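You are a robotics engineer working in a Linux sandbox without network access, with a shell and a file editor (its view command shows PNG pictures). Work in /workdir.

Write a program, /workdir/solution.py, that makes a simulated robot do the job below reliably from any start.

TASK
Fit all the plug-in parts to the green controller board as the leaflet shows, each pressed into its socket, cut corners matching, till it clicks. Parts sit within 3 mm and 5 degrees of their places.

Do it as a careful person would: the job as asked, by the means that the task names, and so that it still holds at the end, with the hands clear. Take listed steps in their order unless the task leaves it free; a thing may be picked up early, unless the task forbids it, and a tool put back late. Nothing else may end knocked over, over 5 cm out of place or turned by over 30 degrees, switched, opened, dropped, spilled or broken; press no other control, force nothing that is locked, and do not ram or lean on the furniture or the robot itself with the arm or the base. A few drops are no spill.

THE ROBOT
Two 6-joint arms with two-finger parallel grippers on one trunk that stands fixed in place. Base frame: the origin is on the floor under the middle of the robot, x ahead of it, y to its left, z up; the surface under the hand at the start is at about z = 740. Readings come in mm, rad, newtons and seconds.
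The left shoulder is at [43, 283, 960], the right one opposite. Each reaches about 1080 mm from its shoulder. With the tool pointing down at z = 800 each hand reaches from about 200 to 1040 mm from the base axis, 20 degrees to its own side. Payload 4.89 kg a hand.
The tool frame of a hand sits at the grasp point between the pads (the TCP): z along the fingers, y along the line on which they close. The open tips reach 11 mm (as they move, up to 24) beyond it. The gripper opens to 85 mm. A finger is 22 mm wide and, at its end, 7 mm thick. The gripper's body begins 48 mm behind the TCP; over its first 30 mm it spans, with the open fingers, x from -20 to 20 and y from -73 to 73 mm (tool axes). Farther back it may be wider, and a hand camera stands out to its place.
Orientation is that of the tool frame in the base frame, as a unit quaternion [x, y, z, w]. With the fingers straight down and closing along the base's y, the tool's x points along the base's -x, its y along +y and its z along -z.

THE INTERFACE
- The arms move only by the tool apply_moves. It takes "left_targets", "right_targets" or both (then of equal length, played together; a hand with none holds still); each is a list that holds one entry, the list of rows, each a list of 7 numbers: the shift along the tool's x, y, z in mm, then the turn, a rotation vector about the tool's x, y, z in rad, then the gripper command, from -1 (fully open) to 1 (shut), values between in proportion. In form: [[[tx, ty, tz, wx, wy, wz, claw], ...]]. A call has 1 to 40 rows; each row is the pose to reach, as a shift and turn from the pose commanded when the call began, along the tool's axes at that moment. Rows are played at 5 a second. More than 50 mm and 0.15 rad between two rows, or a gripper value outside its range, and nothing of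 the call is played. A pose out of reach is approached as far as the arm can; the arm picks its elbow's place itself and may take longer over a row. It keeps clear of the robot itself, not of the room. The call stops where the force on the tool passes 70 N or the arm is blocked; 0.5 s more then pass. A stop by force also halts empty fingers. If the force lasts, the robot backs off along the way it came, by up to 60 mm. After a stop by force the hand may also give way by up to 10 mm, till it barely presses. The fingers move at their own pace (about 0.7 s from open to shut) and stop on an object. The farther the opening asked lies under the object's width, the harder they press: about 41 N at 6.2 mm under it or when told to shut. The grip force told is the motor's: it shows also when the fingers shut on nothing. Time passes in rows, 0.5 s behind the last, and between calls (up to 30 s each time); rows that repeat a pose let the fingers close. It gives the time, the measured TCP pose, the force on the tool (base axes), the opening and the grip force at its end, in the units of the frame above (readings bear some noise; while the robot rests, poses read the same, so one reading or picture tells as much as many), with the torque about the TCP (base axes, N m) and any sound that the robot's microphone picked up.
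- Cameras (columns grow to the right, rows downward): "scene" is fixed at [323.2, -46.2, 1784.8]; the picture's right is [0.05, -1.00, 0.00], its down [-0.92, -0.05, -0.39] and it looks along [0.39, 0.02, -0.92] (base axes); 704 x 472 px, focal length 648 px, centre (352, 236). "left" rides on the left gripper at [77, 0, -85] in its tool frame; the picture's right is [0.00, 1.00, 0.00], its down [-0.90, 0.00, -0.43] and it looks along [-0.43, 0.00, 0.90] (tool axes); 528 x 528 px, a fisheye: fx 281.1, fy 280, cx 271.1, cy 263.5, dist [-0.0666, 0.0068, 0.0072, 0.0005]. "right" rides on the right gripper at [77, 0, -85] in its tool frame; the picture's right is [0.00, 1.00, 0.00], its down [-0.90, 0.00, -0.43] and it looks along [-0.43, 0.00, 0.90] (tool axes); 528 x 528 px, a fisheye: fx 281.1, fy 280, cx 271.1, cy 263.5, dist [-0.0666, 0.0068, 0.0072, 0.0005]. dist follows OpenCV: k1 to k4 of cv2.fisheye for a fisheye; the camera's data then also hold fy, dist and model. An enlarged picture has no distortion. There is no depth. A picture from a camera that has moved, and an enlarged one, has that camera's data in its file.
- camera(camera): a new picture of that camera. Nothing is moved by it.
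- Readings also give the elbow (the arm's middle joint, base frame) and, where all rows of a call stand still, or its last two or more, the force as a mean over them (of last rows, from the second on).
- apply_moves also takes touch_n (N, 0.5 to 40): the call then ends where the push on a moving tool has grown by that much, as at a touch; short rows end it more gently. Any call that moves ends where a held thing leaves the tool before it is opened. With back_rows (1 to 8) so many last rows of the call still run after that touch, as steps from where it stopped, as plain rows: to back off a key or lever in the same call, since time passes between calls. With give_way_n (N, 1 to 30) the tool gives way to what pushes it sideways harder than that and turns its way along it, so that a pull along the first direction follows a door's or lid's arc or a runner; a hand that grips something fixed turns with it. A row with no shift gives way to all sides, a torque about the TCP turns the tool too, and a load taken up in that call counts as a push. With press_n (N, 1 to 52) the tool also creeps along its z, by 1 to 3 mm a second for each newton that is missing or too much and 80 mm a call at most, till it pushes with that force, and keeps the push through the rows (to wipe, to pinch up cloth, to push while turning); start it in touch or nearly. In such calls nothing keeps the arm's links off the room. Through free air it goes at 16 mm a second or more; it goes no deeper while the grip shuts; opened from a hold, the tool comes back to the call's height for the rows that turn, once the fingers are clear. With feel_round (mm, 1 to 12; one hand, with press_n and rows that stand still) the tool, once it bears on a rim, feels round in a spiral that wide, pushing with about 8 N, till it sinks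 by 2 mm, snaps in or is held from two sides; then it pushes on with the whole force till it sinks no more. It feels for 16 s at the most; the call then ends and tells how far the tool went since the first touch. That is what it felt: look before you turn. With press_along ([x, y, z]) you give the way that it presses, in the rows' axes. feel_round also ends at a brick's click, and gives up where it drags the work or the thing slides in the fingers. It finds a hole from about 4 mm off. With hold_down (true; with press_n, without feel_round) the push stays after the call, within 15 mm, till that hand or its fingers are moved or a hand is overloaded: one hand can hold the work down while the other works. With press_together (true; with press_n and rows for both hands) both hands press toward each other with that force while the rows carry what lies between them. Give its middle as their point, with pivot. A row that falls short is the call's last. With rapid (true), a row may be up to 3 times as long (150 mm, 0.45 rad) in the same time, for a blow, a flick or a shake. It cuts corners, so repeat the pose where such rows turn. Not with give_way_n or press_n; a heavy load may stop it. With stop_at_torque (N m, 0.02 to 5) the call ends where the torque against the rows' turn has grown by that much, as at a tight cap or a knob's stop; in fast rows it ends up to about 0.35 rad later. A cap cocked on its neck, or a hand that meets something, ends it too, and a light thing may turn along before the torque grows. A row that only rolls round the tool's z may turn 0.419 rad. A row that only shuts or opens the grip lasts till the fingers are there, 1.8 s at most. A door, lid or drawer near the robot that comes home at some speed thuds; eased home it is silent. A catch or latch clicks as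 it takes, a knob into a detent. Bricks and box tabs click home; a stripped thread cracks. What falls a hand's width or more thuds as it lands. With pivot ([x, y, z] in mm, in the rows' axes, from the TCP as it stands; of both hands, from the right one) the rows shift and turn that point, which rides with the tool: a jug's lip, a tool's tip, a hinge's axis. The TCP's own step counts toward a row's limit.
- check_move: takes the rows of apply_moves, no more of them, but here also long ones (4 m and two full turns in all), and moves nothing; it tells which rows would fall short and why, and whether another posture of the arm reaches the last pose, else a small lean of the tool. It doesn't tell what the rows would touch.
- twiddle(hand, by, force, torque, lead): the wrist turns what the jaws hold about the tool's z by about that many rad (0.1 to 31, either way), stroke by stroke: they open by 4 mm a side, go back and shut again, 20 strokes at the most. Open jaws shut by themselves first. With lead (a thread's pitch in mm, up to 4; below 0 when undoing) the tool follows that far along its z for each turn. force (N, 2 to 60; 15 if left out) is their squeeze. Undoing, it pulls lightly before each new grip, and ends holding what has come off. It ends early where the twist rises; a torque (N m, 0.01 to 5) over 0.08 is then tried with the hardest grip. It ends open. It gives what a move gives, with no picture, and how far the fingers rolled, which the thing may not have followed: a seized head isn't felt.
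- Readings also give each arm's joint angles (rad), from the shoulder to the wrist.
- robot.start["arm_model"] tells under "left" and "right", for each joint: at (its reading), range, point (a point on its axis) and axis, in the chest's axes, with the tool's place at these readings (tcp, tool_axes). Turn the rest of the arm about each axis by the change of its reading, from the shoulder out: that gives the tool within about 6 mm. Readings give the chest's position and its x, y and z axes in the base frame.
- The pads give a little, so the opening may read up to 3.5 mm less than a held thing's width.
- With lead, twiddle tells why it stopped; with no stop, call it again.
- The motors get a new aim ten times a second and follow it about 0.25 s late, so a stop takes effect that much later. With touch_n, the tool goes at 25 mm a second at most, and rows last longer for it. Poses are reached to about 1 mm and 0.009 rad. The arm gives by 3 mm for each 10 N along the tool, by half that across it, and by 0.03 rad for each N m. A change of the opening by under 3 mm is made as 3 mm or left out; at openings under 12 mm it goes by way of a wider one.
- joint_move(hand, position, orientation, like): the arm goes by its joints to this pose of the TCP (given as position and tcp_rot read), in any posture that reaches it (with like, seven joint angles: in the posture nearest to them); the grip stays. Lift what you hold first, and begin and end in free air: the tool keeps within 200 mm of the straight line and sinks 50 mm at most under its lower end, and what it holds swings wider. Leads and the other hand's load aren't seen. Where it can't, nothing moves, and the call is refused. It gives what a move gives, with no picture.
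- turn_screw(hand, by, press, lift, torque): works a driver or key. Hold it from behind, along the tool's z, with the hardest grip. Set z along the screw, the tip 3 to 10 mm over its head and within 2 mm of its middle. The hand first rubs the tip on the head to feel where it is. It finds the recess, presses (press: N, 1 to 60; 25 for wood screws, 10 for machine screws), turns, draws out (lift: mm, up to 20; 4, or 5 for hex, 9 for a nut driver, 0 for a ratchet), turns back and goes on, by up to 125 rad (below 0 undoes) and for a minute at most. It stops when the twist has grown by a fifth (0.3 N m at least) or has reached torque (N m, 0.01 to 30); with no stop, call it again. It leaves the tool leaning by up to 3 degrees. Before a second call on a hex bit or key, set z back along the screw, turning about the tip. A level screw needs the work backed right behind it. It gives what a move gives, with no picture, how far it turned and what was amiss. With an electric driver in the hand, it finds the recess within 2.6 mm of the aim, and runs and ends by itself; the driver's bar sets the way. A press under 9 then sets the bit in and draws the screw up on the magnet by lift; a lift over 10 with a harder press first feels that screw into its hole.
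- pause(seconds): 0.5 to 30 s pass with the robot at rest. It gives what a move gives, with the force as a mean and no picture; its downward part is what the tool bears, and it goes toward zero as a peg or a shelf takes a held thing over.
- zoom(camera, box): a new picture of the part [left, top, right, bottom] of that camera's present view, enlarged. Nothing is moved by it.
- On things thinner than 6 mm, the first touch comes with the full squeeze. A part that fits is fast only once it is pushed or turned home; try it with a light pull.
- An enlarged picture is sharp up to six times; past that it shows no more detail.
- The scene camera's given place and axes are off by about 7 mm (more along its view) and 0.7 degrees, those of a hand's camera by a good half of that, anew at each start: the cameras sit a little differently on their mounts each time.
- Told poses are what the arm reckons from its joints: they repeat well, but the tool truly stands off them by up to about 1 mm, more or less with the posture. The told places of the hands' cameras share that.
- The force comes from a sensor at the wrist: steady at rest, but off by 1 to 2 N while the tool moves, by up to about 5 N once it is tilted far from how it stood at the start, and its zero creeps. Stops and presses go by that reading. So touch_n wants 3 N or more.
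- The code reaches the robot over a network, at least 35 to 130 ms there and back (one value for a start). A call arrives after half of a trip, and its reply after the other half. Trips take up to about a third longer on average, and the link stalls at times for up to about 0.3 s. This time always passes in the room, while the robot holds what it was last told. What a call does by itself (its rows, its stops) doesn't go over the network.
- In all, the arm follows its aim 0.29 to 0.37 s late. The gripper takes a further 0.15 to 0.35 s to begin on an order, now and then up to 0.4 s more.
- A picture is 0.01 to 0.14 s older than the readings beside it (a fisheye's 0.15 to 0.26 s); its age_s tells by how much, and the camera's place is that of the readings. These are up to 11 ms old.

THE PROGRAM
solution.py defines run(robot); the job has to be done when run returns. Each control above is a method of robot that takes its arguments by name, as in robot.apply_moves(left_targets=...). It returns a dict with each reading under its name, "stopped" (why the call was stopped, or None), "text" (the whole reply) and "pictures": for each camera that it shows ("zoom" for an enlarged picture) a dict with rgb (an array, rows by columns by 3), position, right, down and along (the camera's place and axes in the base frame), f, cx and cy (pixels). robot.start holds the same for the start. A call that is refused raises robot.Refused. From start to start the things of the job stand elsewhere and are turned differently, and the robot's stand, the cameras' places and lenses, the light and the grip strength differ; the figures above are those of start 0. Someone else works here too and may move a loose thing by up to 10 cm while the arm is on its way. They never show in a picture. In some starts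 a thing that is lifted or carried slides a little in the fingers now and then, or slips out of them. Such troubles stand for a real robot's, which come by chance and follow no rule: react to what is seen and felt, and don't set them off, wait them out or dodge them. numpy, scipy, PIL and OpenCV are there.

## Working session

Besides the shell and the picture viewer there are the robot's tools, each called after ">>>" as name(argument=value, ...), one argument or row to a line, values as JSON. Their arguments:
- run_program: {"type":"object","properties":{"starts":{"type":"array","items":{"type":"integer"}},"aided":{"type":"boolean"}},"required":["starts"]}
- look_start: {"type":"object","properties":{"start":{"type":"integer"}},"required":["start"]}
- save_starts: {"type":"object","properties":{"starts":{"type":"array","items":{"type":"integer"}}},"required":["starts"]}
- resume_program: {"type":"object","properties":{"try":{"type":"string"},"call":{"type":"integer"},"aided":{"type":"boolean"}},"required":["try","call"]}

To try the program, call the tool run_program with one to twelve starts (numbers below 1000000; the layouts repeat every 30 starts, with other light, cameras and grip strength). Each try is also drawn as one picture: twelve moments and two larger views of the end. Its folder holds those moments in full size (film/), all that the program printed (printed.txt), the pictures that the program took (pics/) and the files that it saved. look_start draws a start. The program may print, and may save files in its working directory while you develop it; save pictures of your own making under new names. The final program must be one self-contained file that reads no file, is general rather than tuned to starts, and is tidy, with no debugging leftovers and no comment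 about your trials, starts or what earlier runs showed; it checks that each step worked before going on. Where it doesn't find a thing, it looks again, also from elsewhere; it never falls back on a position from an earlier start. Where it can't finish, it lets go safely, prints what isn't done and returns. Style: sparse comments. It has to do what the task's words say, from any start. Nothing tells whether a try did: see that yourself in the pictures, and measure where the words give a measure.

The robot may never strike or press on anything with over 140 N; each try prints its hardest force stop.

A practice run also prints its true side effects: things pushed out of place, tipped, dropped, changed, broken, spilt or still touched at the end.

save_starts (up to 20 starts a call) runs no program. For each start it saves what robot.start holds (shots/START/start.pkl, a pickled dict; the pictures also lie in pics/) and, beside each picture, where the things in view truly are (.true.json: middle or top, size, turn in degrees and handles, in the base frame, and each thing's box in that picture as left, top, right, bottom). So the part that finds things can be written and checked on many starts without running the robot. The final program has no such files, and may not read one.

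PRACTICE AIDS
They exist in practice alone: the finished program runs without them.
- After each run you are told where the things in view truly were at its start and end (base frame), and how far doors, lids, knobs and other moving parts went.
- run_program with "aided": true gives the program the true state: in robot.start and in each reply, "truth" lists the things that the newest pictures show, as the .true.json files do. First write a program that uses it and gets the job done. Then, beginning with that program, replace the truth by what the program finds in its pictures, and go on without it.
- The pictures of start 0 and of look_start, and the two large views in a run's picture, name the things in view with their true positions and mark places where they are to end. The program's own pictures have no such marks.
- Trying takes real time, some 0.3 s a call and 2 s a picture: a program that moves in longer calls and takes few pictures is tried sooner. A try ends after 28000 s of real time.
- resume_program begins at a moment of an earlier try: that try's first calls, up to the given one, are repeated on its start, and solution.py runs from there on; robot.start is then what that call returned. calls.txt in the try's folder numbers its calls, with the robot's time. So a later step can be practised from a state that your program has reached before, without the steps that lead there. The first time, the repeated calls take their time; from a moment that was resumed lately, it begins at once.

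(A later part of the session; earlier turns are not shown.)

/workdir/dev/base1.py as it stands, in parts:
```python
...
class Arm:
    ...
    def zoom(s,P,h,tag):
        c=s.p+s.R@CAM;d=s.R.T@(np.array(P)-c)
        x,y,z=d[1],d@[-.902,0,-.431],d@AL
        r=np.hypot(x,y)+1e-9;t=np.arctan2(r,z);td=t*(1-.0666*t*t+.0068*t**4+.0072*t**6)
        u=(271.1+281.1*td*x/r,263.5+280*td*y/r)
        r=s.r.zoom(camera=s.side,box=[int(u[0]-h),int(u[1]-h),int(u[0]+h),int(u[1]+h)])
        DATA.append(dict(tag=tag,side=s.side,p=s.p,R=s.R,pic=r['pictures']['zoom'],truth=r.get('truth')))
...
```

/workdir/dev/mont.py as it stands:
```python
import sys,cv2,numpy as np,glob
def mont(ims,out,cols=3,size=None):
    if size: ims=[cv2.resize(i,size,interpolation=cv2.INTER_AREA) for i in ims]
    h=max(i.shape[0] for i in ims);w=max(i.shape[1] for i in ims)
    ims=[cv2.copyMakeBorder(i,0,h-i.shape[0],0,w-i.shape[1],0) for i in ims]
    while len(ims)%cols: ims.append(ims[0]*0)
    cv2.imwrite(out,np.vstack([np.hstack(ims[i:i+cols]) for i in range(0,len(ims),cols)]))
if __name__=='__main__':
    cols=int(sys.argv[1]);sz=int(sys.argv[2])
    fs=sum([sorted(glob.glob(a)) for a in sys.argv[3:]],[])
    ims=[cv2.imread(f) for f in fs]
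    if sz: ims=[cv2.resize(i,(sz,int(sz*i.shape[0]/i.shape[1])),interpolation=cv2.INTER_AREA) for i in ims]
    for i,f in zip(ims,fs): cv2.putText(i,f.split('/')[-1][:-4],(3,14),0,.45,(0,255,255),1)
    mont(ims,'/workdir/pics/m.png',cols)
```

>>> run_program(
  starts=[28,29,1003,2017],
)

```text
start 28: the program ran to its end; ended at 2075 s after 1041 calls; force stops 0; side effects: none; picture: runs/053_start28/film.png
truly, at the start (base frame, mm): grey timer module middle [781.0, -271.0, 747.0], turned -79.0 degrees; blue relay board middle [394.0, -402.0, 749.0], turned 16.0 degrees; blue relay board middle [380.0, 223.0, 749.0], turned -159.0 degrees; blue relay board middle [677.0, -102.0, 749.0], turned 153.0 degrees; black buzzer board middle [765.0, 275.0, 753.0], turned -50.0 degrees; orange fuse carrier middle [450.0, 202.0, 746.0], turned 150.0 degrees; red fuse carrier middle [493.0, -450.0, 746.0], turned 50.0 degrees; red lamp board middle [716.0, 275.0, 748.0], turned 20.0 degrees; yellow lamp board middle [441.0, -33.0, 748.0], turned -40.0 degrees; green lamp board middle [410.0, 78.0, 748.0], turned 99.0 degrees; green lamp board middle [708.0, -297.0, 748.0], turned 34.0 degrees; red lamp board middle [766.0, -414.0, 748.0], turned -10.0 degrees; yellow lamp board middle [630.0, 242.0, 755.0], turned 78.0 degrees; white coding block middle [584.0, -264.0, 753.0], turned 154.0 degrees; orange terminal block middle [501.0, 233.0, 751.0], turned -43.0 degrees; grey terminal block middle [665.0, -211.0, 747.0], turned -84.0 degrees
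truly, at the end (base frame, mm): grey timer module middle [610.0, 48.0, 778.0], turned -90.0 degrees; blue relay board middle [610.0, -88.0, 775.0], turned -90.0 degrees; blue relay board middle [610.0, -10.0, 775.0], turned -90.0 degrees; blue relay board middle [610.0, -49.0, 775.0], turned -90.0 degrees; black buzzer board middle [610.0, -136.0, 774.0], turned -90.0 degrees; orange fuse carrier middle [562.0, 62.0, 773.0], turned -90.0 degrees; red fuse carrier middle [562.0, 24.0, 773.0], turned -90.0 degrees; red lamp board middle [562.0, -14.0, 777.0], turned -90.0 degrees; yellow lamp board middle [562.0, -41.0, 777.0], turned -90.0 degrees; green lamp board middle [562.0, -68.0, 777.0], turned -90.0 degrees; green lamp board middle [562.0, -95.0, 777.0], turned -90.0 degrees; red lamp board middle [562.0, -122.0, 777.0], turned -90.0 degrees; yellow lamp board middle [562.0, -149.0, 777.0], turned -89.0 degrees; white coding block middle [514.0, 66.0, 774.0], turned -91.0 degrees; orange terminal block middle [514.0, -6.0, 773.0], turned -90.0 degrees; grey terminal block middle [514.0, -46.0, 773.0], turned -90.0 degrees
CODE: stopped in row 17 (right hand): the held thing left the tool; the commanded pose is now the measured one
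All parts are fitted.

start 29: the program ran to its end; ended at 1846 s after 1004 calls; force stops 0; side effects: none; picture: runs/053_start29/film.png
truly, at the start (base frame, mm): grey timer module middle [480.0, -18.0, 747.0], turned -98.0 degrees; blue relay board middle [493.0, -173.0, 749.0], turned -128.0 degrees; blue relay board middle [784.0, 261.0, 749.0], turned 70.0 degrees; blue relay board middle [422.0, 90.0, 749.0], turned 45.0 degrees; black buzzer board middle [491.0, 386.0, 753.0], turned 118.0 degrees; orange fuse carrier middle [430.0, 271.0, 746.0], turned 1.0 degrees; red fuse carrier middle [500.0, -246.0, 746.0], turned 23.0 degrees; red lamp board middle [625.0, 357.0, 748.0], turned -45.0 degrees; yellow lamp board middle [691.0, -473.0, 748.0], turned 49.0 degrees; green lamp board middle [762.0, 381.0, 748.0], turned 73.0 degrees; green lamp board middle [650.0, -390.0, 748.0], turned -64.0 degrees; red lamp board middle [671.0, -265.0, 755.0], turned -93.0 degrees; yellow lamp board middle [612.0, 210.0, 755.0], turned -128.0 degrees; white coding block middle [780.0, -102.0, 746.0], turned 91.0 degrees; orange terminal block middle [402.0, 173.0, 747.0], turned 88.0 degrees; grey terminal block middle [737.0, -4.0, 747.0], turned -60.0 degrees
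truly, at the end (base frame, mm): grey timer module middle [660.0, 48.0, 777.0], turned -89.0 degrees; blue relay board middle [660.0, -49.0, 775.0], turned -90.0 degrees; blue relay board middle [660.0, -88.0, 775.0], turned -90.0 degrees; blue relay board middle [660.0, -10.0, 775.0], turned -89.0 degrees; black buzzer board middle [660.0, -136.0, 774.0], turned -90.0 degrees; orange fuse carrier middle [612.0, 62.0, 773.0], turned -90.0 degrees; red fuse carrier middle [612.0, 24.0, 773.0], turned -90.0 degrees; red lamp board middle [612.0, -122.0, 777.0], turned -90.0 degrees; yellow lamp board middle [612.0, -149.0, 777.0], turned -90.0 degrees; green lamp board middle [612.0, -95.0, 777.0], turned -88.0 degrees; green lamp board middle [612.0, -68.0, 777.0], turned -90.0 degrees; red lamp board middle [612.0, -14.0, 777.0], turned -90.0 degrees; yellow lamp board middle [612.0, -41.0, 777.0], turned -90.0 degrees; white coding block middle [564.0, 66.0, 774.0], turned -90.0 degrees; orange terminal block middle [564.0, -6.0, 773.0], turned -90.0 degrees; grey terminal block middle [564.0, -46.0, 773.0], turned -90.0 degrees
K1: stopped in row 9 (left hand): the held thing left the tool; the commanded pose is now the measured one
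All parts are fitted.

start 1003: the program ran to its end; ended at 2030 s after 1113 calls; force stops 0; side effects: none; picture: runs/053_start1003/film.png
truly, at the start (base frame, mm): grey timer module middle [492.0, -87.0, 747.0], turned -109.0 degrees; blue relay board middle [370.0, -110.0, 749.0], turned 33.0 degrees; blue relay board middle [789.0, 278.0, 749.0], turned -138.0 degrees; blue relay board middle [737.0, 59.0, 749.0], turned -174.0 degrees; black buzzer board middle [633.0, 415.0, 753.0], turned -46.0 degrees; orange fuse carrier middle [769.0, 371.0, 746.0], turned 47.0 degrees; red fuse carrier middle [730.0, -65.0, 746.0], turned 124.0 degrees; red lamp board middle [732.0, 123.0, 748.0], turned -33.0 degrees; yellow lamp board middle [729.0, -286.0, 748.0], turned 121.0 degrees; green lamp board middle [732.0, 234.0, 748.0], turned 94.0 degrees; green lamp board middle [547.0, -224.0, 748.0], turned 161.0 degrees; red lamp board middle [569.0, -288.0, 755.0], turned 179.0 degrees; yellow lamp board middle [517.0, 382.0, 748.0], turned 80.0 degrees; white coding block middle [401.0, -360.0, 746.0], turned -136.0 degrees; orange terminal block middle [511.0, 271.0, 747.0], turned 123.0 degrees; grey terminal block middle [742.0, -365.0, 747.0], turned 121.0 degrees
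truly, at the end (base frame, mm): grey timer module middle [660.0, 98.0, 778.0], turned -90.0 degrees; blue relay board middle [660.0, 40.0, 775.0], turned -90.0 degrees; blue relay board middle [660.0, -38.0, 775.0], turned -90.0 degrees; blue relay board middle [660.0, 1.0, 775.0], turned -90.0 degrees; black buzzer board middle [660.0, -86.0, 774.0], turned -91.0 degrees; orange fuse carrier middle [612.0, 112.0, 773.0], turned -90.0 degrees; red fuse carrier middle [612.0, 74.0, 773.0], turned -90.0 degrees; red lamp board middle [612.0, 36.0, 777.0], turned -89.0 degrees; yellow lamp board middle [612.0, -99.0, 777.0], turned -90.0 degrees; green lamp board middle [612.0, -45.0, 777.0], turned -90.0 degrees; green lamp board middle [612.0, -18.0, 777.0], turned -90.0 degrees; red lamp board middle [612.0, -72.0, 777.0], turned -90.0 degrees; yellow lamp board middle [612.0, 9.0, 777.0], turned -90.0 degrees; white coding block middle [564.0, 116.0, 774.0], turned -90.0 degrees; orange terminal block middle [564.0, 44.0, 773.0], turned -90.0 degrees; grey terminal block middle [564.0, 4.0, 773.0], turned -90.0 degrees
K1: stopped in row 11 (right hand): the held thing left the tool; the commanded pose is now the measured one
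K2: stopped in row 10 (right hand): the held thing left the tool; the commanded pose is now the measured one
GREEN 1: the fingers met something
GREEN 1: the fingers met something
RED 2: the fingers met something
All parts are fitted.

start 2017: the program ran to its end; ended at 1910 s after 993 calls; force stops 0; side effects: none; picture: runs/053_start2017/film.png
truly, at the start (base frame, mm): grey timer module middle [848.0, -205.0, 747.0], turned -177.0 degrees; blue relay board middle [648.0, -393.0, 749.0], turned 115.0 degrees; blue relay board middle [465.0, 46.0, 749.0], turned -34.0 degrees; blue relay board middle [394.0, 162.0, 749.0], turned -113.0 degrees; black buzzer board middle [577.0, 296.0, 760.0], turned 60.0 degrees; orange fuse carrier middle [737.0, 393.0, 746.0], turned -95.0 degrees; red fuse carrier middle [475.0, -191.0, 746.0], turned -15.0 degrees; red lamp board middle [518.0, 371.0, 748.0], turned -24.0 degrees; yellow lamp board middle [750.0, -224.0, 748.0], turned -146.0 degrees; green lamp board middle [708.0, 285.0, 755.0], turned -103.0 degrees; green lamp board middle [614.0, -155.0, 749.0], turned -180.0 degrees; red lamp board middle [548.0, -187.0, 749.0], turned 56.0 degrees; yellow lamp board middle [725.0, 198.0, 750.0], turned 111.0 degrees; white coding block middle [683.0, -240.0, 762.0], turned 114.0 degrees; orange terminal block middle [508.0, 274.0, 747.0], turned 157.0 degrees; grey terminal block middle [787.0, -283.0, 747.0], turned -121.0 degrees
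truly, at the end (base frame, mm): grey timer module middle [660.0, 98.0, 778.0], turned -90.0 degrees; blue relay board middle [660.0, -38.0, 775.0], turned -90.0 degrees; blue relay board middle [660.0, 40.0, 775.0], turned -90.0 degrees; blue relay board middle [660.0, 1.0, 775.0], turned -91.0 degrees; black buzzer board middle [660.0, -86.0, 774.0], turned -90.0 degrees; orange fuse carrier middle [612.0, 112.0, 773.0], turned -90.0 degrees; red fuse carrier middle [612.0, 74.0, 773.0], turned -90.0 degrees; red lamp board middle [612.0, -72.0, 777.0], turned -89.0 degrees; yellow lamp board middle [612.0, -99.0, 777.0], turned -90.0 degrees; green lamp board middle [612.0, -45.0, 777.0], turned -90.0 degrees; green lamp board middle [612.0, -18.0, 777.0], turned -90.0 degrees; red lamp board middle [612.0, 36.0, 777.0], turned -90.0 degrees; yellow lamp board middle [612.0, 9.0, 777.0], turned -91.0 degrees; white coding block middle [564.0, 116.0, 774.0], turned -90.0 degrees; orange terminal block middle [564.0, 44.0, 773.0], turned -89.0 degrees; grey terminal block middle [564.0, 4.0, 773.0], turned -90.0 degrees
All parts are fitted.
```

```bash
cd /workdir && cat > dev/last.py <<'E'
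import glob,cv2,sys
from mont import mont
ims=[]
for d in sys.argv[1:]:
    fs=sorted(glob.glob(f'{d}/pics/*zoom.png'),key=lambda f:int(f.split('/')[-1].split('_')[0]))
    for f in fs[-2:]:
        i=cv2.resize(cv2.imread(f),(480,480),interpolation=cv2.INTER_AREA);cv2.putText(i,d.split('_')[-1],(3,16),0,.6,(0,255,255),2);ims.append(i)
mont(ims,'/workdir/pics/m.png',4)
E
python3 dev/last.py runs/053_*; ls runs/053_start28 runs/053_start28/film
```

```text
runs/053_start28:
calls.txt
film
film.png
pics
printed.txt
solution.py

runs/053_start28/film:
00_0s.png
01_47s.png
02_96s.png
03_209s.png
04_324s.png
05_500s.png
06_693s.png
07_960s.png
08_1182s.png
09_1457s.png
10_1702s.png
11_2075s.png
```

View /workdir/pics/m.png

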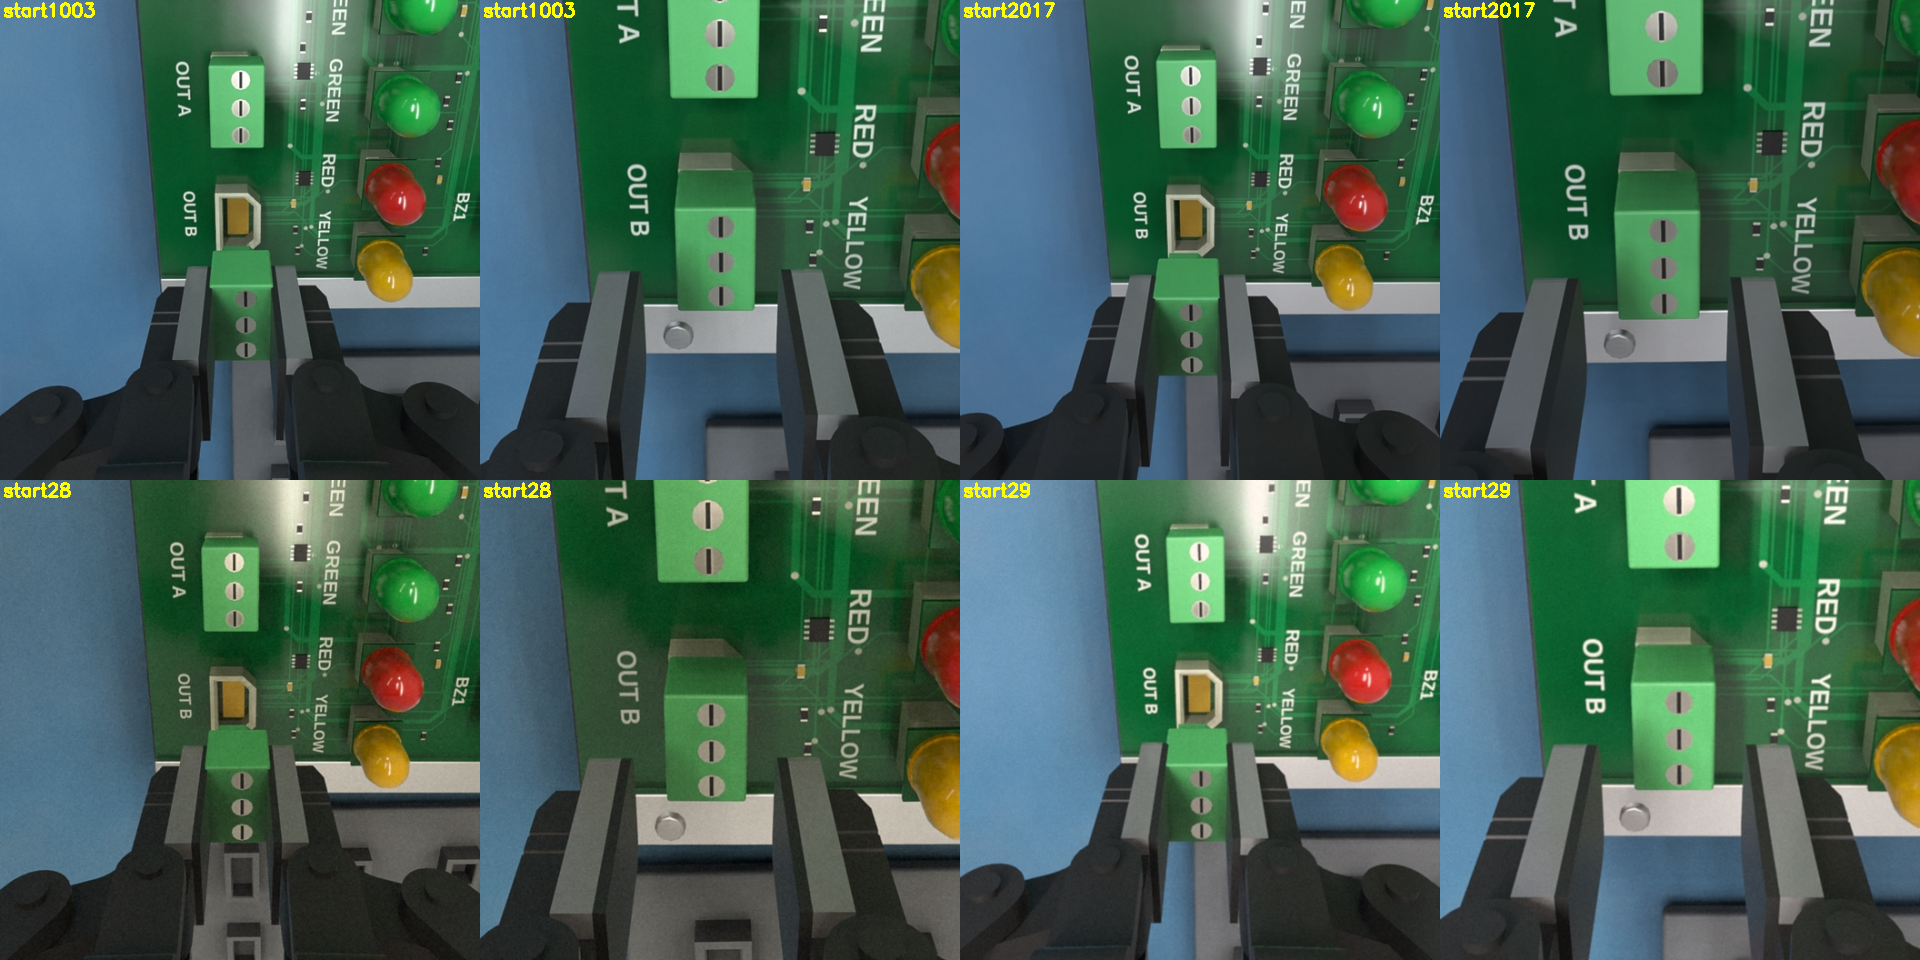

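View /workdir/runs/053_start28/film.png

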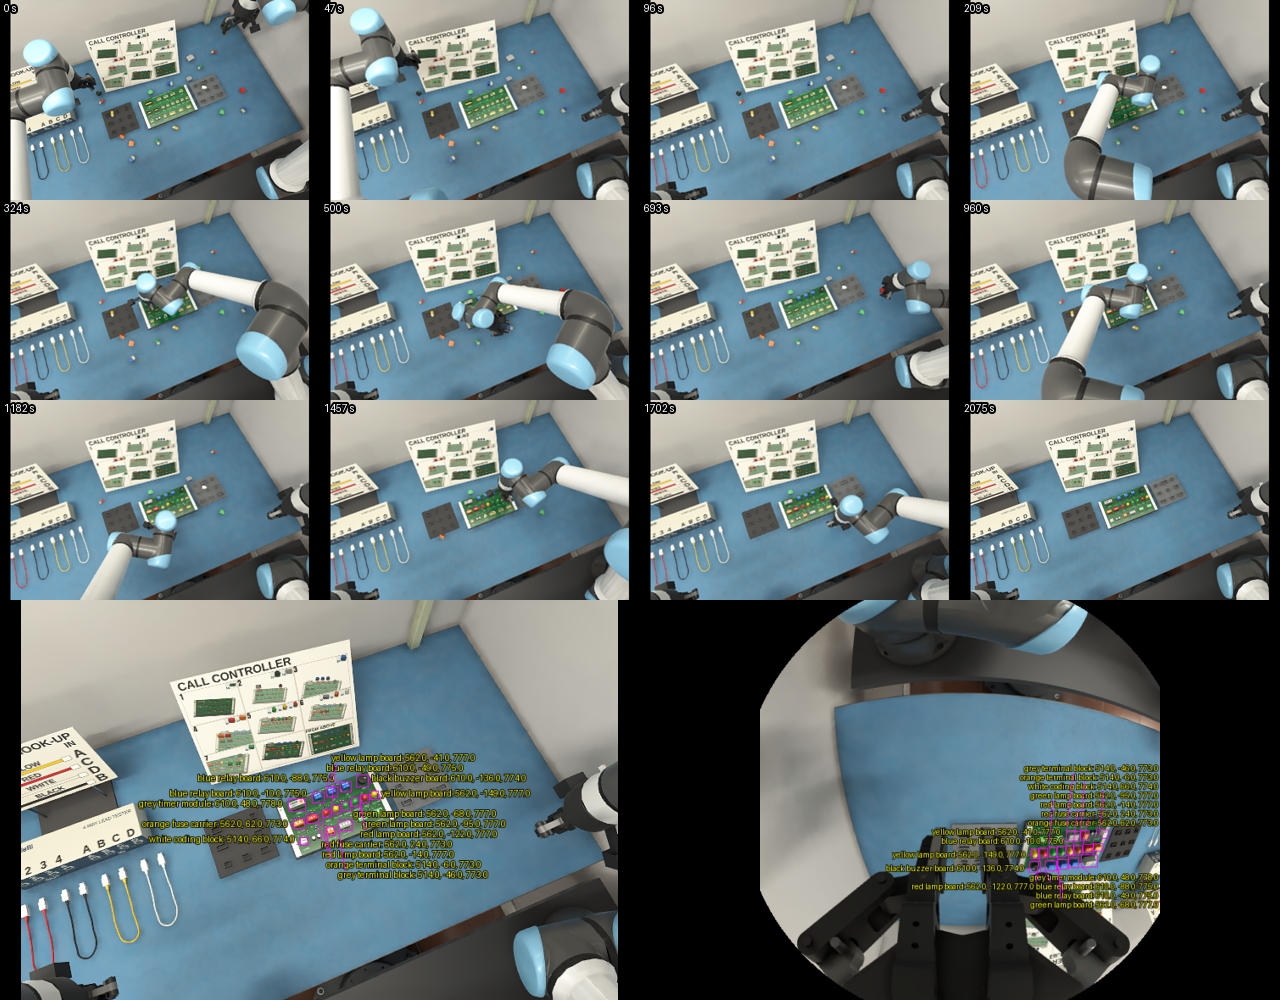

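>>> run_program(
  starts=[3054,4061,5078,6085],
)

```text
start 3054: the program ran to its end; ended at 1833 s after 940 calls; force stops 0; side effects: none; picture: runs/054_start3054/film.png
truly, at the start (base frame, mm): grey timer module middle [785.0, -460.0, 747.0], turned -123.0 degrees; blue relay board middle [431.0, -313.0, 749.0], turned -85.0 degrees; blue relay board middle [733.0, 3.0, 749.0], turned 155.0 degrees; blue relay board middle [693.0, 141.0, 756.0], turned 66.0 degrees; black buzzer board middle [734.0, -172.0, 753.0], turned -122.0 degrees; orange fuse carrier middle [611.0, 70.0, 746.0], turned 172.0 degrees; red fuse carrier middle [620.0, -494.0, 746.0], turned 144.0 degrees; red lamp board middle [742.0, 292.0, 748.0], turned -54.0 degrees; yellow lamp board middle [571.0, -515.0, 748.0], turned -151.0 degrees; green lamp board middle [536.0, 96.0, 748.0], turned -46.0 degrees; green lamp board middle [630.0, -277.0, 755.0], turned -80.0 degrees; red lamp board middle [453.0, -33.0, 748.0], turned 38.0 degrees; yellow lamp board middle [447.0, 111.0, 748.0], turned -166.0 degrees; white coding block middle [448.0, -444.0, 746.0], turned 159.0 degrees; orange terminal block middle [437.0, 33.0, 747.0], turned 13.0 degrees; grey terminal block middle [810.0, -327.0, 747.0], turned -72.0 degrees
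truly, at the end (base frame, mm): grey timer module middle [660.0, -2.0, 778.0], turned -90.0 degrees; blue relay board middle [660.0, -60.0, 775.0], turned -90.0 degrees; blue relay board middle [660.0, -99.0, 775.0], turned -90.0 degrees; blue relay board middle [660.0, -138.0, 775.0], turned -90.0 degrees; black buzzer board middle [660.0, -186.0, 774.0], turned -90.0 degrees; orange fuse carrier middle [612.0, 12.0, 773.0], turned -90.0 degrees; red fuse carrier middle [612.0, -26.0, 773.0], turned -90.0 degrees; red lamp board middle [612.0, -172.0, 777.0], turned -90.0 degrees; yellow lamp board middle [612.0, -199.0, 777.0], turned -90.0 degrees; green lamp board middle [612.0, -118.0, 777.0], turned -90.0 degrees; green lamp board middle [612.0, -145.0, 777.0], turned -90.0 degrees; red lamp board middle [612.0, -64.0, 777.0], turned -90.0 degrees; yellow lamp board middle [612.0, -91.0, 777.0], turned -90.0 degrees; white coding block middle [564.0, 16.0, 774.0], turned -90.0 degrees; orange terminal block middle [564.0, -56.0, 773.0], turned -89.0 degrees; grey terminal block middle [564.0, -96.0, 773.0], turned -90.0 degrees
CALL KEYS: stopped in row 4 (right hand): the held thing left the tool; the commanded pose is now the measured one
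All parts are fitted.

start 4061: the program ran to its end; ended at 1918 s after 1069 calls; force stops 0; side effects: none; picture: runs/054_start4061/film.png
truly, at the start (base frame, mm): grey timer module middle [494.0, -403.0, 747.0], turned 139.0 degrees; blue relay board middle [419.0, -15.0, 749.0], turned 83.0 degrees; blue relay board middle [422.0, 394.0, 749.0], turned 31.0 degrees; blue relay board middle [676.0, 409.0, 749.0], turned -50.0 degrees; black buzzer board middle [434.0, 309.0, 753.0], turned -64.0 degrees; orange fuse carrier middle [505.0, 396.0, 746.0], turned 104.0 degrees; red fuse carrier middle [399.0, -334.0, 746.0], turned -13.0 degrees; red lamp board middle [718.0, 284.0, 748.0], turned 4.0 degrees; yellow lamp board middle [402.0, -116.0, 748.0], turned -82.0 degrees; green lamp board middle [703.0, 30.0, 748.0], turned 133.0 degrees; green lamp board middle [696.0, -286.0, 748.0], turned -132.0 degrees; red lamp board middle [676.0, -401.0, 748.0], turned -123.0 degrees; yellow lamp board middle [432.0, 149.0, 748.0], turned -2.0 degrees; white coding block middle [454.0, -314.0, 746.0], turned 50.0 degrees; orange terminal block middle [694.0, -72.0, 747.0], turned -58.0 degrees; grey terminal block middle [432.0, -72.0, 747.0], turned -24.0 degrees
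truly, at the end (base frame, mm): grey timer module middle [610.0, 98.0, 778.0], turned -90.0 degrees; blue relay board middle [610.0, 40.0, 775.0], turned -90.0 degrees; blue relay board middle [610.0, 1.0, 775.0], turned -90.0 degrees; blue relay board middle [610.0, -38.0, 775.0], turned -90.0 degrees; black buzzer board middle [610.0, -86.0, 774.0], turned -89.0 degrees; orange fuse carrier middle [562.0, 113.0, 773.0], turned -90.0 degrees; red fuse carrier middle [562.0, 74.0, 773.0], turned -90.0 degrees; red lamp board middle [562.0, 36.0, 777.0], turned -90.0 degrees; yellow lamp board middle [562.0, -99.0, 777.0], turned -90.0 degrees; green lamp board middle [562.0, -18.0, 777.0], turned -90.0 degrees; green lamp board middle [562.0, -45.0, 777.0], turned -90.0 degrees; red lamp board middle [562.0, -72.0, 777.0], turned -90.0 degrees; yellow lamp board middle [562.0, 9.0, 777.0], turned -90.0 degrees; white coding block middle [514.0, 116.0, 774.0], turned -90.0 degrees; orange terminal block middle [514.0, 44.0, 773.0], turned -90.0 degrees; grey terminal block middle [514.0, 4.0, 773.0], turned -90.0 degrees
F1: stopped in row 5 (left hand): the held thing left the tool; the commanded pose is now the measured one
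12 V IN: the orange terminal is not as expected
12 V IN: the orange terminal is not where it was seen
CODE: the place for the part is not free
All parts are fitted.

start 5078: the program ran to its end; ended at 1831 s after 947 calls; force stops 0; side effects: none; picture: runs/054_start5078/film.png
truly, at the start (base frame, mm): grey timer module middle [803.0, -83.0, 747.0], turned 68.0 degrees; blue relay board middle [708.0, -310.0, 756.0], turned -136.0 degrees; blue relay board middle [605.0, 199.0, 753.0], turned -144.0 degrees; blue relay board middle [503.0, 207.0, 749.0], turned 3.0 degrees; black buzzer board middle [826.0, 130.0, 753.0], turned -173.0 degrees; orange fuse carrier middle [733.0, 194.0, 753.0], turned 2.0 degrees; red fuse carrier middle [787.0, -190.0, 746.0], turned 172.0 degrees; red lamp board middle [678.0, 322.0, 748.0], turned 160.0 degrees; yellow lamp board middle [753.0, -230.0, 748.0], turned 156.0 degrees; green lamp board middle [792.0, 80.0, 748.0], turned 22.0 degrees; green lamp board middle [583.0, -422.0, 748.0], turned 156.0 degrees; red lamp board middle [737.0, -423.0, 748.0], turned -63.0 degrees; yellow lamp board middle [785.0, 298.0, 748.0], turned 103.0 degrees; white coding block middle [511.0, -152.0, 746.0], turned -129.0 degrees; orange terminal block middle [442.0, 91.0, 747.0], turned 10.0 degrees; grey terminal block middle [537.0, -217.0, 747.0], turned -49.0 degrees
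truly, at the end (base frame, mm): grey timer module middle [710.0, 48.0, 777.0], turned -90.0 degrees; blue relay board middle [710.0, -88.0, 775.0], turned -90.0 degrees; blue relay board middle [710.0, -49.0, 775.0], turned -90.0 degrees; blue relay board middle [710.0, -10.0, 775.0], turned -90.0 degrees; black buzzer board middle [710.0, -136.0, 774.0], turned -91.0 degrees; orange fuse carrier middle [662.0, 62.0, 773.0], turned -89.0 degrees; red fuse carrier middle [662.0, 24.0, 773.0], turned -90.0 degrees; red lamp board middle [662.0, -14.0, 777.0], turned -91.0 degrees; yellow lamp board middle [662.0, -41.0, 777.0], turned -90.0 degrees; green lamp board middle [662.0, -68.0, 777.0], turned -89.0 degrees; green lamp board middle [662.0, -95.0, 777.0], turned -90.0 degrees; red lamp board middle [662.0, -122.0, 777.0], turned -90.0 degrees; yellow lamp board middle [662.0, -149.0, 777.0], turned -90.0 degrees; white coding block middle [614.0, 66.0, 774.0], turned -90.0 degrees; orange terminal block middle [614.0, -6.0, 773.0], turned -90.0 degrees; grey terminal block middle [614.0, -46.0, 773.0], turned -90.0 degrees
All parts are fitted.

start 6085: the program ran to its end; ended at 1844 s after 976 calls; force stops 0; side effects: none; picture: runs/054_start6085/film.png
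truly, at the start (base frame, mm): grey timer module middle [509.0, -150.0, 747.0], turned -57.0 degrees; blue relay board middle [647.0, -333.0, 752.0], turned -4.0 degrees; blue relay board middle [507.0, 219.0, 749.0], turned 26.0 degrees; blue relay board middle [522.0, 417.0, 749.0], turned -8.0 degrees; black buzzer board middle [565.0, 305.0, 753.0], turned 115.0 degrees; orange fuse carrier middle [854.0, 262.0, 746.0], turned -21.0 degrees; red fuse carrier middle [518.0, -24.0, 746.0], turned -117.0 degrees; red lamp board middle [859.0, 330.0, 748.0], turned -67.0 degrees; yellow lamp board middle [550.0, -243.0, 748.0], turned 2.0 degrees; green lamp board middle [779.0, 111.0, 748.0], turned 37.0 degrees; green lamp board middle [694.0, -400.0, 748.0], turned 53.0 degrees; red lamp board middle [462.0, -225.0, 748.0], turned -39.0 degrees; yellow lamp board middle [664.0, 170.0, 748.0], turned 150.0 degrees; white coding block middle [631.0, -269.0, 753.0], turned -78.0 degrees; orange terminal block middle [795.0, 226.0, 747.0], turned 157.0 degrees; grey terminal block middle [771.0, -179.0, 751.0], turned 127.0 degrees
truly, at the end (base frame, mm): grey timer module middle [710.0, 98.0, 778.0], turned -90.0 degrees; blue relay board middle [710.0, 1.0, 775.0], turned -90.0 degrees; blue relay board middle [710.0, 40.0, 775.0], turned -90.0 degrees; blue relay board middle [710.0, -38.0, 775.0], turned -89.0 degrees; black buzzer board middle [710.0, -86.0, 774.0], turned -90.0 degrees; orange fuse carrier middle [662.0, 112.0, 773.0], turned -90.0 degrees; red fuse carrier middle [662.0, 74.0, 773.0], turned -90.0 degrees; red lamp board middle [662.0, -72.0, 777.0], turned -90.0 degrees; yellow lamp board middle [662.0, -99.0, 777.0], turned -90.0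 degrees; green lamp board middle [662.0, -18.0, 777.0], turned -89.0 degrees; green lamp board middle [662.0, -45.0, 777.0], turned -90.0 degrees; red lamp board middle [662.0, 36.0, 777.0], turned -90.0 degrees; yellow lamp board middle [662.0, 9.0, 777.0], turned -90.0 degrees; white coding block middle [614.0, 116.0, 774.0], turned -90.0 degrees; orange terminal block middle [614.0, 44.0, 773.0], turned -89.0 degrees; grey terminal block middle [614.0, 4.0, 773.0], turned -90.0 degrees
CODE: the fingers met something
All parts are fitted.
```

```bash
cd /workdir && python3 dev/last.py runs/054_*; head -c 1200 runs/054_start4061/calls.txt; grep -c snap runs/05[34]_*/calls.txt
```

```text
1 2.9 s apply_moves
2 5.8 s apply_moves
3 7.1 s apply_moves
4 9.2 s apply_moves
5 9.3 s zoom
6 9.4 s zoom
7 11.1 s apply_moves
8 11.2 s zoom
9 12.9 s apply_moves
10 13.0 s zoom
11 14.7 s apply_moves
12 14.8 s zoom
13 14.9 s zoom
14 16.6 s apply_moves
15 16.7 s zoom
16 18.4 s apply_moves
17 18.6 s zoom
18 20.3 s apply_moves
19 20.4 s zoom
20 20.5 s zoom
21 22.2 s apply_moves
22 22.3 s zoom
23 24.0 s apply_moves
24 24.1 s zoom
25 27.4 s apply_moves
26 28.7 s apply_moves
27 30.8 s apply_moves
28 30.9 s zoom
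29 31.0 s zoom
30 32.9 s apply_moves
31 33.0 s zoom
32 35.0 s apply_moves
33 35.0 s zoom
34 36.8 s apply_moves
35 36.9 s zoom
36 37.0 s zoom
37 38.9 s apply_moves
38 39.0 s zoom
39 40.9 s apply_moves
40 41.0 s zoom
41 42.7 s apply_moves
42 42.8 s zoom
43 43.0 s zoom
44 44.9 s apply_moves
45 45.0 s zoom
46 46.9 s apply_moves
47 47.0 s zoom
48 54.8 s apply_moves
49 59.7 s apply_moves
50 62.2 s apply_moves
51 64.4 s apply_moves
52 64.5 s zoom
53 67.8 s apply_moves
54 67.9 s zoom
55 72.9 s apply_moves
56 74.4 s apply_moves
57 74.5 s zoom
58 78.0 s apply_moves
59 78.1 s zoom
60 92.6 s apply_moves
61 96.1 s apply_moves
62 101.0 s apply_moves
63 103.5 s apply_moves
64 105.6 s apply_moves
runs/053_start1003/calls.txt:0
runs/053_start2017/calls.txt:0
runs/053_start28/calls.txt:0
runs/053_start29/calls.txt:0
runs/054_start3054/calls.txt:0
runs/054_start4061/calls.txt:0
runs/054_start5078/calls.txt:0
runs/054_start6085/calls.txt:0
```

View /workdir/pics/m.png

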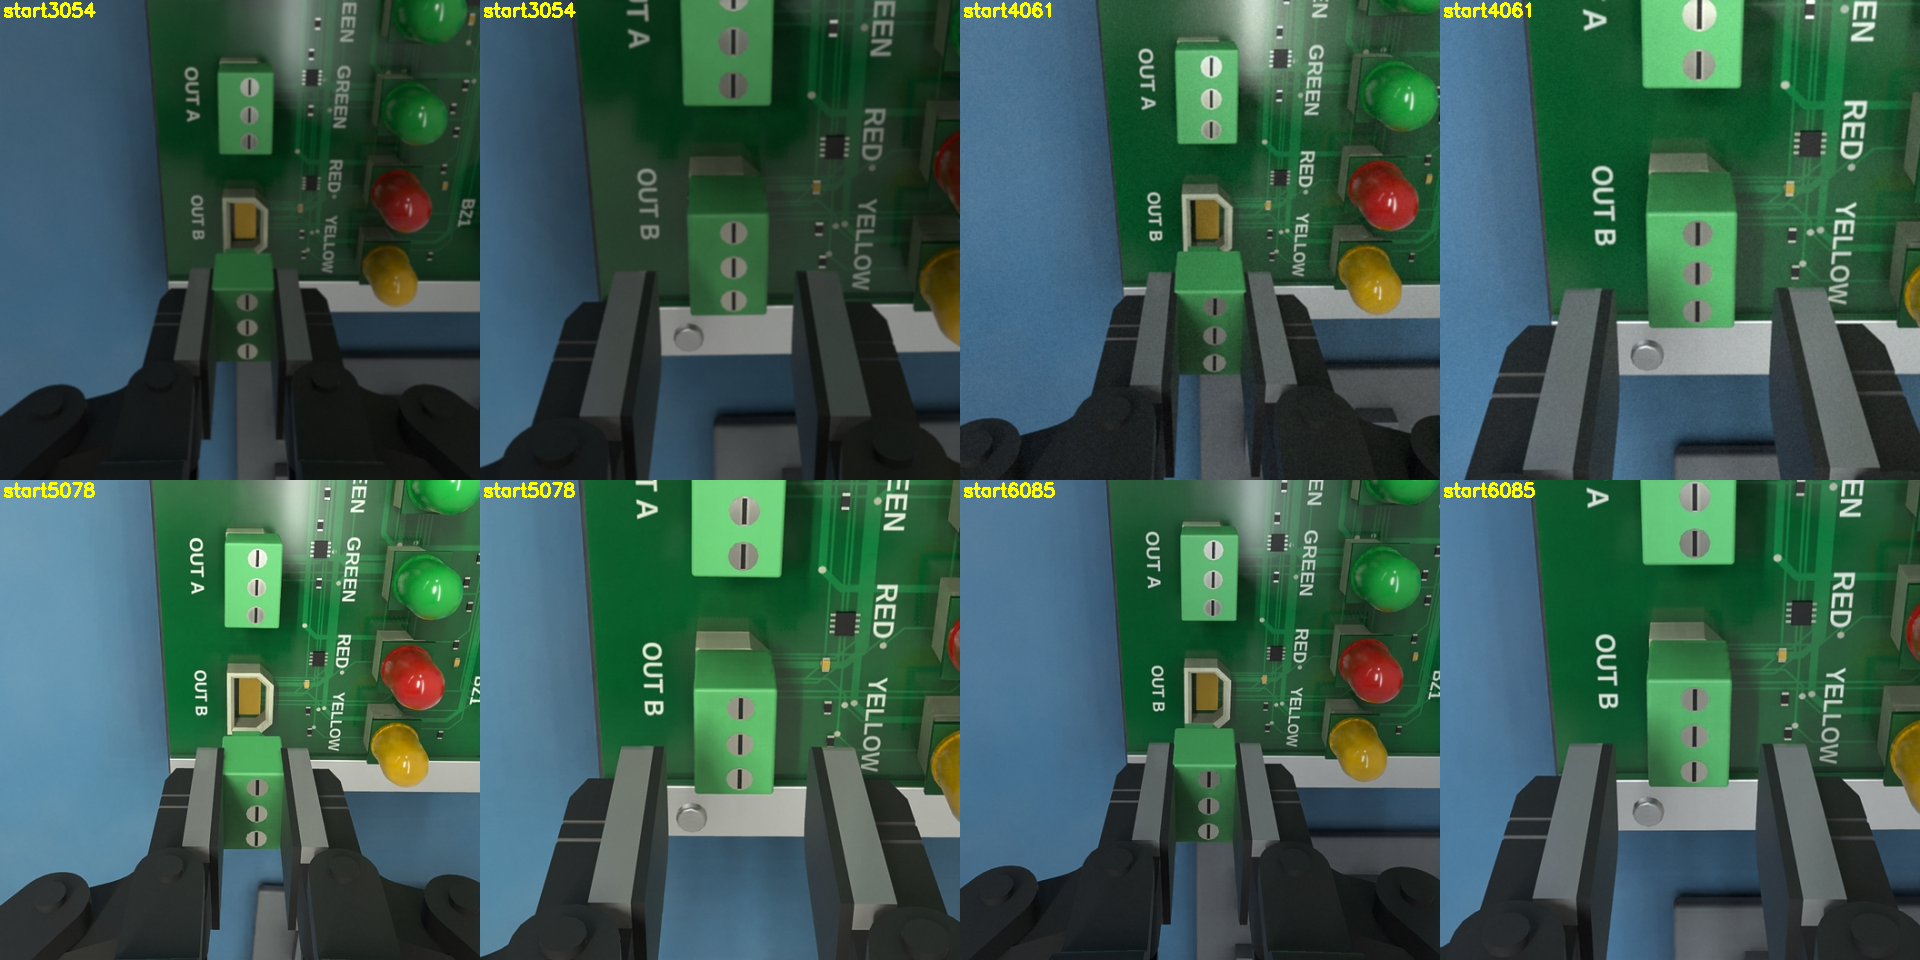

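>>> run_program(
  starts=[7092,8106,9110,10009],
)

```text
start 7092: the program ran to its end; ended at 2018 s after 1051 calls; force stops 0; side effects: none; picture: runs/055_start7092/film.png
truly, at the start (base frame, mm): grey timer module middle [746.0, -250.0, 747.0], turned -123.0 degrees; blue relay board middle [790.0, -455.0, 749.0], turned 17.0 degrees; blue relay board middle [611.0, 77.0, 752.0], turned 4.0 degrees; blue relay board middle [467.0, 192.0, 749.0], turned -70.0 degrees; black buzzer board middle [507.0, 303.0, 753.0], turned 116.0 degrees; orange fuse carrier middle [738.0, -43.0, 746.0], turned -29.0 degrees; red fuse carrier middle [408.0, -386.0, 746.0], turned -171.0 degrees; red lamp board middle [516.0, 83.0, 748.0], turned 14.0 degrees; yellow lamp board middle [652.0, -313.0, 755.0], turned 103.0 degrees; green lamp board middle [449.0, 31.0, 748.0], turned 37.0 degrees; green lamp board middle [783.0, -347.0, 748.0], turned 164.0 degrees; red lamp board middle [482.0, -55.0, 748.0], turned -134.0 degrees; yellow lamp board middle [756.0, 272.0, 748.0], turned 165.0 degrees; white coding block middle [492.0, -386.0, 746.0], turned -105.0 degrees; orange terminal block middle [757.0, 193.0, 747.0], turned 45.0 degrees; grey terminal block middle [604.0, -522.0, 747.0], turned 143.0 degrees
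truly, at the end (base frame, mm): grey timer module middle [660.0, -2.0, 778.0], turned -89.0 degrees; blue relay board middle [660.0, -138.0, 775.0], turned -90.0 degrees; blue relay board middle [660.0, -60.0, 775.0], turned -90.0 degrees; blue relay board middle [660.0, -99.0, 775.0], turned -90.0 degrees; black buzzer board middle [660.0, -186.0, 774.0], turned -91.0 degrees; orange fuse carrier middle [612.0, 12.0, 773.0], turned -90.0 degrees; red fuse carrier middle [612.0, -26.0, 773.0], turned -90.0 degrees; red lamp board middle [612.0, -64.0, 777.0], turned -90.0 degrees; yellow lamp board middle [612.0, -91.0, 777.0], turned -90.0 degrees; green lamp board middle [612.0, -118.0, 777.0], turned -90.0 degrees; green lamp board middle [612.0, -145.0, 777.0], turned -91.0 degrees; red lamp board middle [612.0, -172.0, 777.0], turned -90.0 degrees; yellow lamp board middle [612.0, -199.0, 777.0], turned -90.0 degrees; white coding block middle [564.0, 16.0, 774.0], turned -90.0 degrees; orange terminal block middle [564.0, -56.0, 773.0], turned -90.0 degrees; grey terminal block middle [564.0, -96.0, 773.0], turned -90.0 degrees
K1: the place for the part is not free
All parts are fitted.

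start 8106: the program ran to its end; ended at 1832 s after 956 calls; force stops 0; side effects: none; picture: runs/055_start8106/film.png
truly, at the start (base frame, mm): grey timer module middle [586.0, -339.0, 750.0], turned -180.0 degrees; blue relay board middle [646.0, -333.0, 750.0], turned 0.0 degrees; blue relay board middle [617.0, 294.0, 758.0], turned -76.0 degrees; blue relay board middle [422.0, -8.0, 749.0], turned -111.0 degrees; black buzzer board middle [672.0, 150.0, 753.0], turned 91.0 degrees; orange fuse carrier middle [545.0, 177.0, 751.0], turned -37.0 degrees; red fuse carrier middle [699.0, 65.0, 746.0], turned -67.0 degrees; red lamp board middle [598.0, 246.0, 755.0], turned 89.0 degrees; yellow lamp board middle [731.0, -171.0, 748.0], turned 58.0 degrees; green lamp board middle [536.0, 391.0, 748.0], turned -65.0 degrees; green lamp board middle [693.0, -332.0, 748.0], turned -92.0 degrees; red lamp board middle [379.0, -210.0, 748.0], turned -3.0 degrees; yellow lamp board middle [653.0, 384.0, 748.0], turned 120.0 degrees; white coding block middle [471.0, -339.0, 746.0], turned -95.0 degrees; orange terminal block middle [424.0, 153.0, 747.0], turned 125.0 degrees; grey terminal block middle [686.0, -86.0, 747.0], turned -110.0 degrees
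truly, at the end (base frame, mm): grey timer module middle [610.0, 98.0, 778.0], turned -90.0 degrees; blue relay board middle [610.0, -38.0, 775.0], turned -90.0 degrees; blue relay board middle [610.0, 1.0, 775.0], turned -90.0 degrees; blue relay board middle [610.0, 40.0, 775.0], turned -90.0 degrees; black buzzer board middle [610.0, -86.0, 774.0], turned -91.0 degrees; orange fuse carrier middle [562.0, 112.0, 773.0], turned -90.0 degrees; red fuse carrier middle [562.0, 74.0, 773.0], turned -90.0 degrees; red lamp board middle [562.0, -72.0, 777.0], turned -90.0 degrees; yellow lamp board middle [562.0, 9.0, 777.0], turned -90.0 degrees; green lamp board middle [562.0, -18.0, 777.0], turned -90.0 degrees; green lamp board middle [562.0, -45.0, 777.0], turned -90.0 degrees; red lamp board middle [562.0, 36.0, 777.0], turned -90.0 degrees; yellow lamp board middle [562.0, -99.0, 777.0], turned -90.0 degrees; white coding block middle [514.0, 116.0, 774.0], turned -90.0 degrees; orange terminal block middle [514.0, 44.0, 773.0], turned -90.0 degrees; grey terminal block middle [514.0, 4.0, 773.0], turned -90.0 degrees
All parts are fitted.

start 9110: the program ran to its end; ended at 1885 s after 1010 calls; force stops 0; side effects: none; picture: runs/055_start9110/film.png
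truly, at the start (base frame, mm): grey timer module middle [688.0, -210.0, 747.0], turned 169.0 degrees; blue relay board middle [690.0, -124.0, 749.0], turned 144.0 degrees; blue relay board middle [514.0, 375.0, 749.0], turned 75.0 degrees; blue relay board middle [737.0, 270.0, 749.0], turned -59.0 degrees; black buzzer board middle [390.0, 262.0, 753.0], turned 15.0 degrees; orange fuse carrier middle [670.0, 373.0, 746.0], turned 62.0 degrees; red fuse carrier middle [421.0, -360.0, 746.0], turned -114.0 degrees; red lamp board middle [437.0, 47.0, 748.0], turned -80.0 degrees; yellow lamp board middle [618.0, -203.0, 748.0], turned -177.0 degrees; green lamp board middle [331.0, 173.0, 748.0], turned 15.0 degrees; green lamp board middle [720.0, -370.0, 748.0], turned -59.0 degrees; red lamp board middle [694.0, -417.0, 748.0], turned -157.0 degrees; yellow lamp board middle [706.0, 189.0, 748.0], turned 28.0 degrees; white coding block middle [410.0, -175.0, 746.0], turned -161.0 degrees; orange terminal block middle [454.0, 219.0, 747.0], turned 167.0 degrees; grey terminal block middle [410.0, -224.0, 747.0], turned 56.0 degrees
truly, at the end (base frame, mm): grey timer module middle [610.0, 48.0, 778.0], turned -89.0 degrees; blue relay board middle [610.0, -10.0, 775.0], turned -90.0 degrees; blue relay board middle [610.0, -49.0, 775.0], turned -90.0 degrees; blue relay board middle [610.0, -88.0, 775.0], turned -90.0 degrees; black buzzer board middle [610.0, -136.0, 774.0], turned -90.0 degrees; orange fuse carrier middle [562.0, 62.0, 773.0], turned -91.0 degrees; red fuse carrier middle [562.0, 24.0, 773.0], turned -89.0 degrees; red lamp board middle [562.0, -14.0, 777.0], turned -90.0 degrees; yellow lamp board middle [562.0, -41.0, 777.0], turned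 -90.0 degrees; green lamp board middle [562.0, -68.0, 777.0], turned -90.0 degrees; green lamp board middle [562.0, -95.0, 777.0], turned -90.0 degrees; red lamp board middle [562.0, -122.0, 777.0], turned -89.0 degrees; yellow lamp board middle [562.0, -149.0, 777.0], turned -90.0 degrees; white coding block middle [514.0, 66.0, 774.0], turned -90.0 degrees; orange terminal block middle [514.0, -6.0, 773.0], turned -90.0 degrees; grey terminal block middle [514.0, -46.0, 773.0], turned -90.0 degrees
F2: no free way for the arm
while recovering: no free way for the arm
OUT B: stopped in row 15 (right hand): the held thing left the tool; the commanded pose is now the measured one
All parts are fitted.

start 10009: the program ran to its end; ended at 1951 s after 982 calls; force stops 0; side effects: none; picture: runs/055_start10009/film.png
truly, at the start (base frame, mm): grey timer module middle [642.0, -374.0, 747.0], turned 114.0 degrees; blue relay board middle [767.0, -151.0, 749.0], turned 90.0 degrees; blue relay board middle [481.0, 216.0, 749.0], turned -131.0 degrees; blue relay board middle [754.0, 3.0, 749.0], turned -93.0 degrees; black buzzer board middle [501.0, 321.0, 753.0], turned 41.0 degrees; orange fuse carrier middle [723.0, 110.0, 746.0], turned 16.0 degrees; red fuse carrier middle [493.0, -288.0, 746.0], turned -5.0 degrees; red lamp board middle [723.0, 205.0, 749.0], turned -86.0 degrees; yellow lamp board middle [716.0, -399.0, 748.0], turned 69.0 degrees; green lamp board middle [421.0, 158.0, 748.0], turned -41.0 degrees; green lamp board middle [455.0, -174.0, 748.0], turned 27.0 degrees; red lamp board middle [736.0, -65.0, 748.0], turned -162.0 degrees; yellow lamp board middle [799.0, 300.0, 748.0], turned -108.0 degrees; white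 coding block middle [401.0, -161.0, 746.0], turned 28.0 degrees; orange terminal block middle [465.0, 381.0, 747.0], turned 105.0 degrees; grey terminal block middle [477.0, -114.0, 747.0], turned -78.0 degrees
truly, at the end (base frame, mm): grey timer module middle [660.0, 98.0, 778.0], turned -90.0 degrees; blue relay board middle [659.0, -38.0, 775.0], turned -90.0 degrees; blue relay board middle [660.0, 40.0, 775.0], turned -90.0 degrees; blue relay board middle [660.0, 1.0, 775.0], turned -90.0 degrees; black buzzer board middle [659.0, -86.0, 774.0], turned -90.0 degrees; orange fuse carrier middle [612.0, 112.0, 773.0], turned -90.0 degrees; red fuse carrier middle [612.0, 74.0, 773.0], turned -90.0 degrees; red lamp board middle [611.0, -72.0, 777.0], turned -90.0 degrees; yellow lamp board middle [611.0, -99.0, 777.0], turned -90.0 degrees; green lamp board middle [611.0, -18.0, 777.0], turned -90.0 degrees; green lamp board middle [611.0, -45.0, 777.0], turned -90.0 degrees; red lamp board middle [612.0, 36.0, 777.0], turned -89.0 degrees; yellow lamp board middle [612.0, 9.0, 777.0], turned -90.0 degrees; white coding block middle [564.0, 116.0, 774.0], turned -90.0 degrees; orange terminal block middle [564.0, 44.0, 773.0], turned -90.0 degrees; grey terminal block middle [564.0, 4.0, 773.0], turned -90.0 degrees
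GREEN 1: the green lamp is not as expected
OUT B: the green terminal is not as expected
OUT B: the green terminal has shifted in the fingers
All parts are fitted.
```

```bash
cd /workdir; md5sum solution.py dev/candidate3.py; python3 dev/last.py runs/055_*
```

```text
449a075eb1d6bbc6a14c9daefe94151a  solution.py
449a075eb1d6bbc6a14c9daefe94151a  dev/candidate3.py
```

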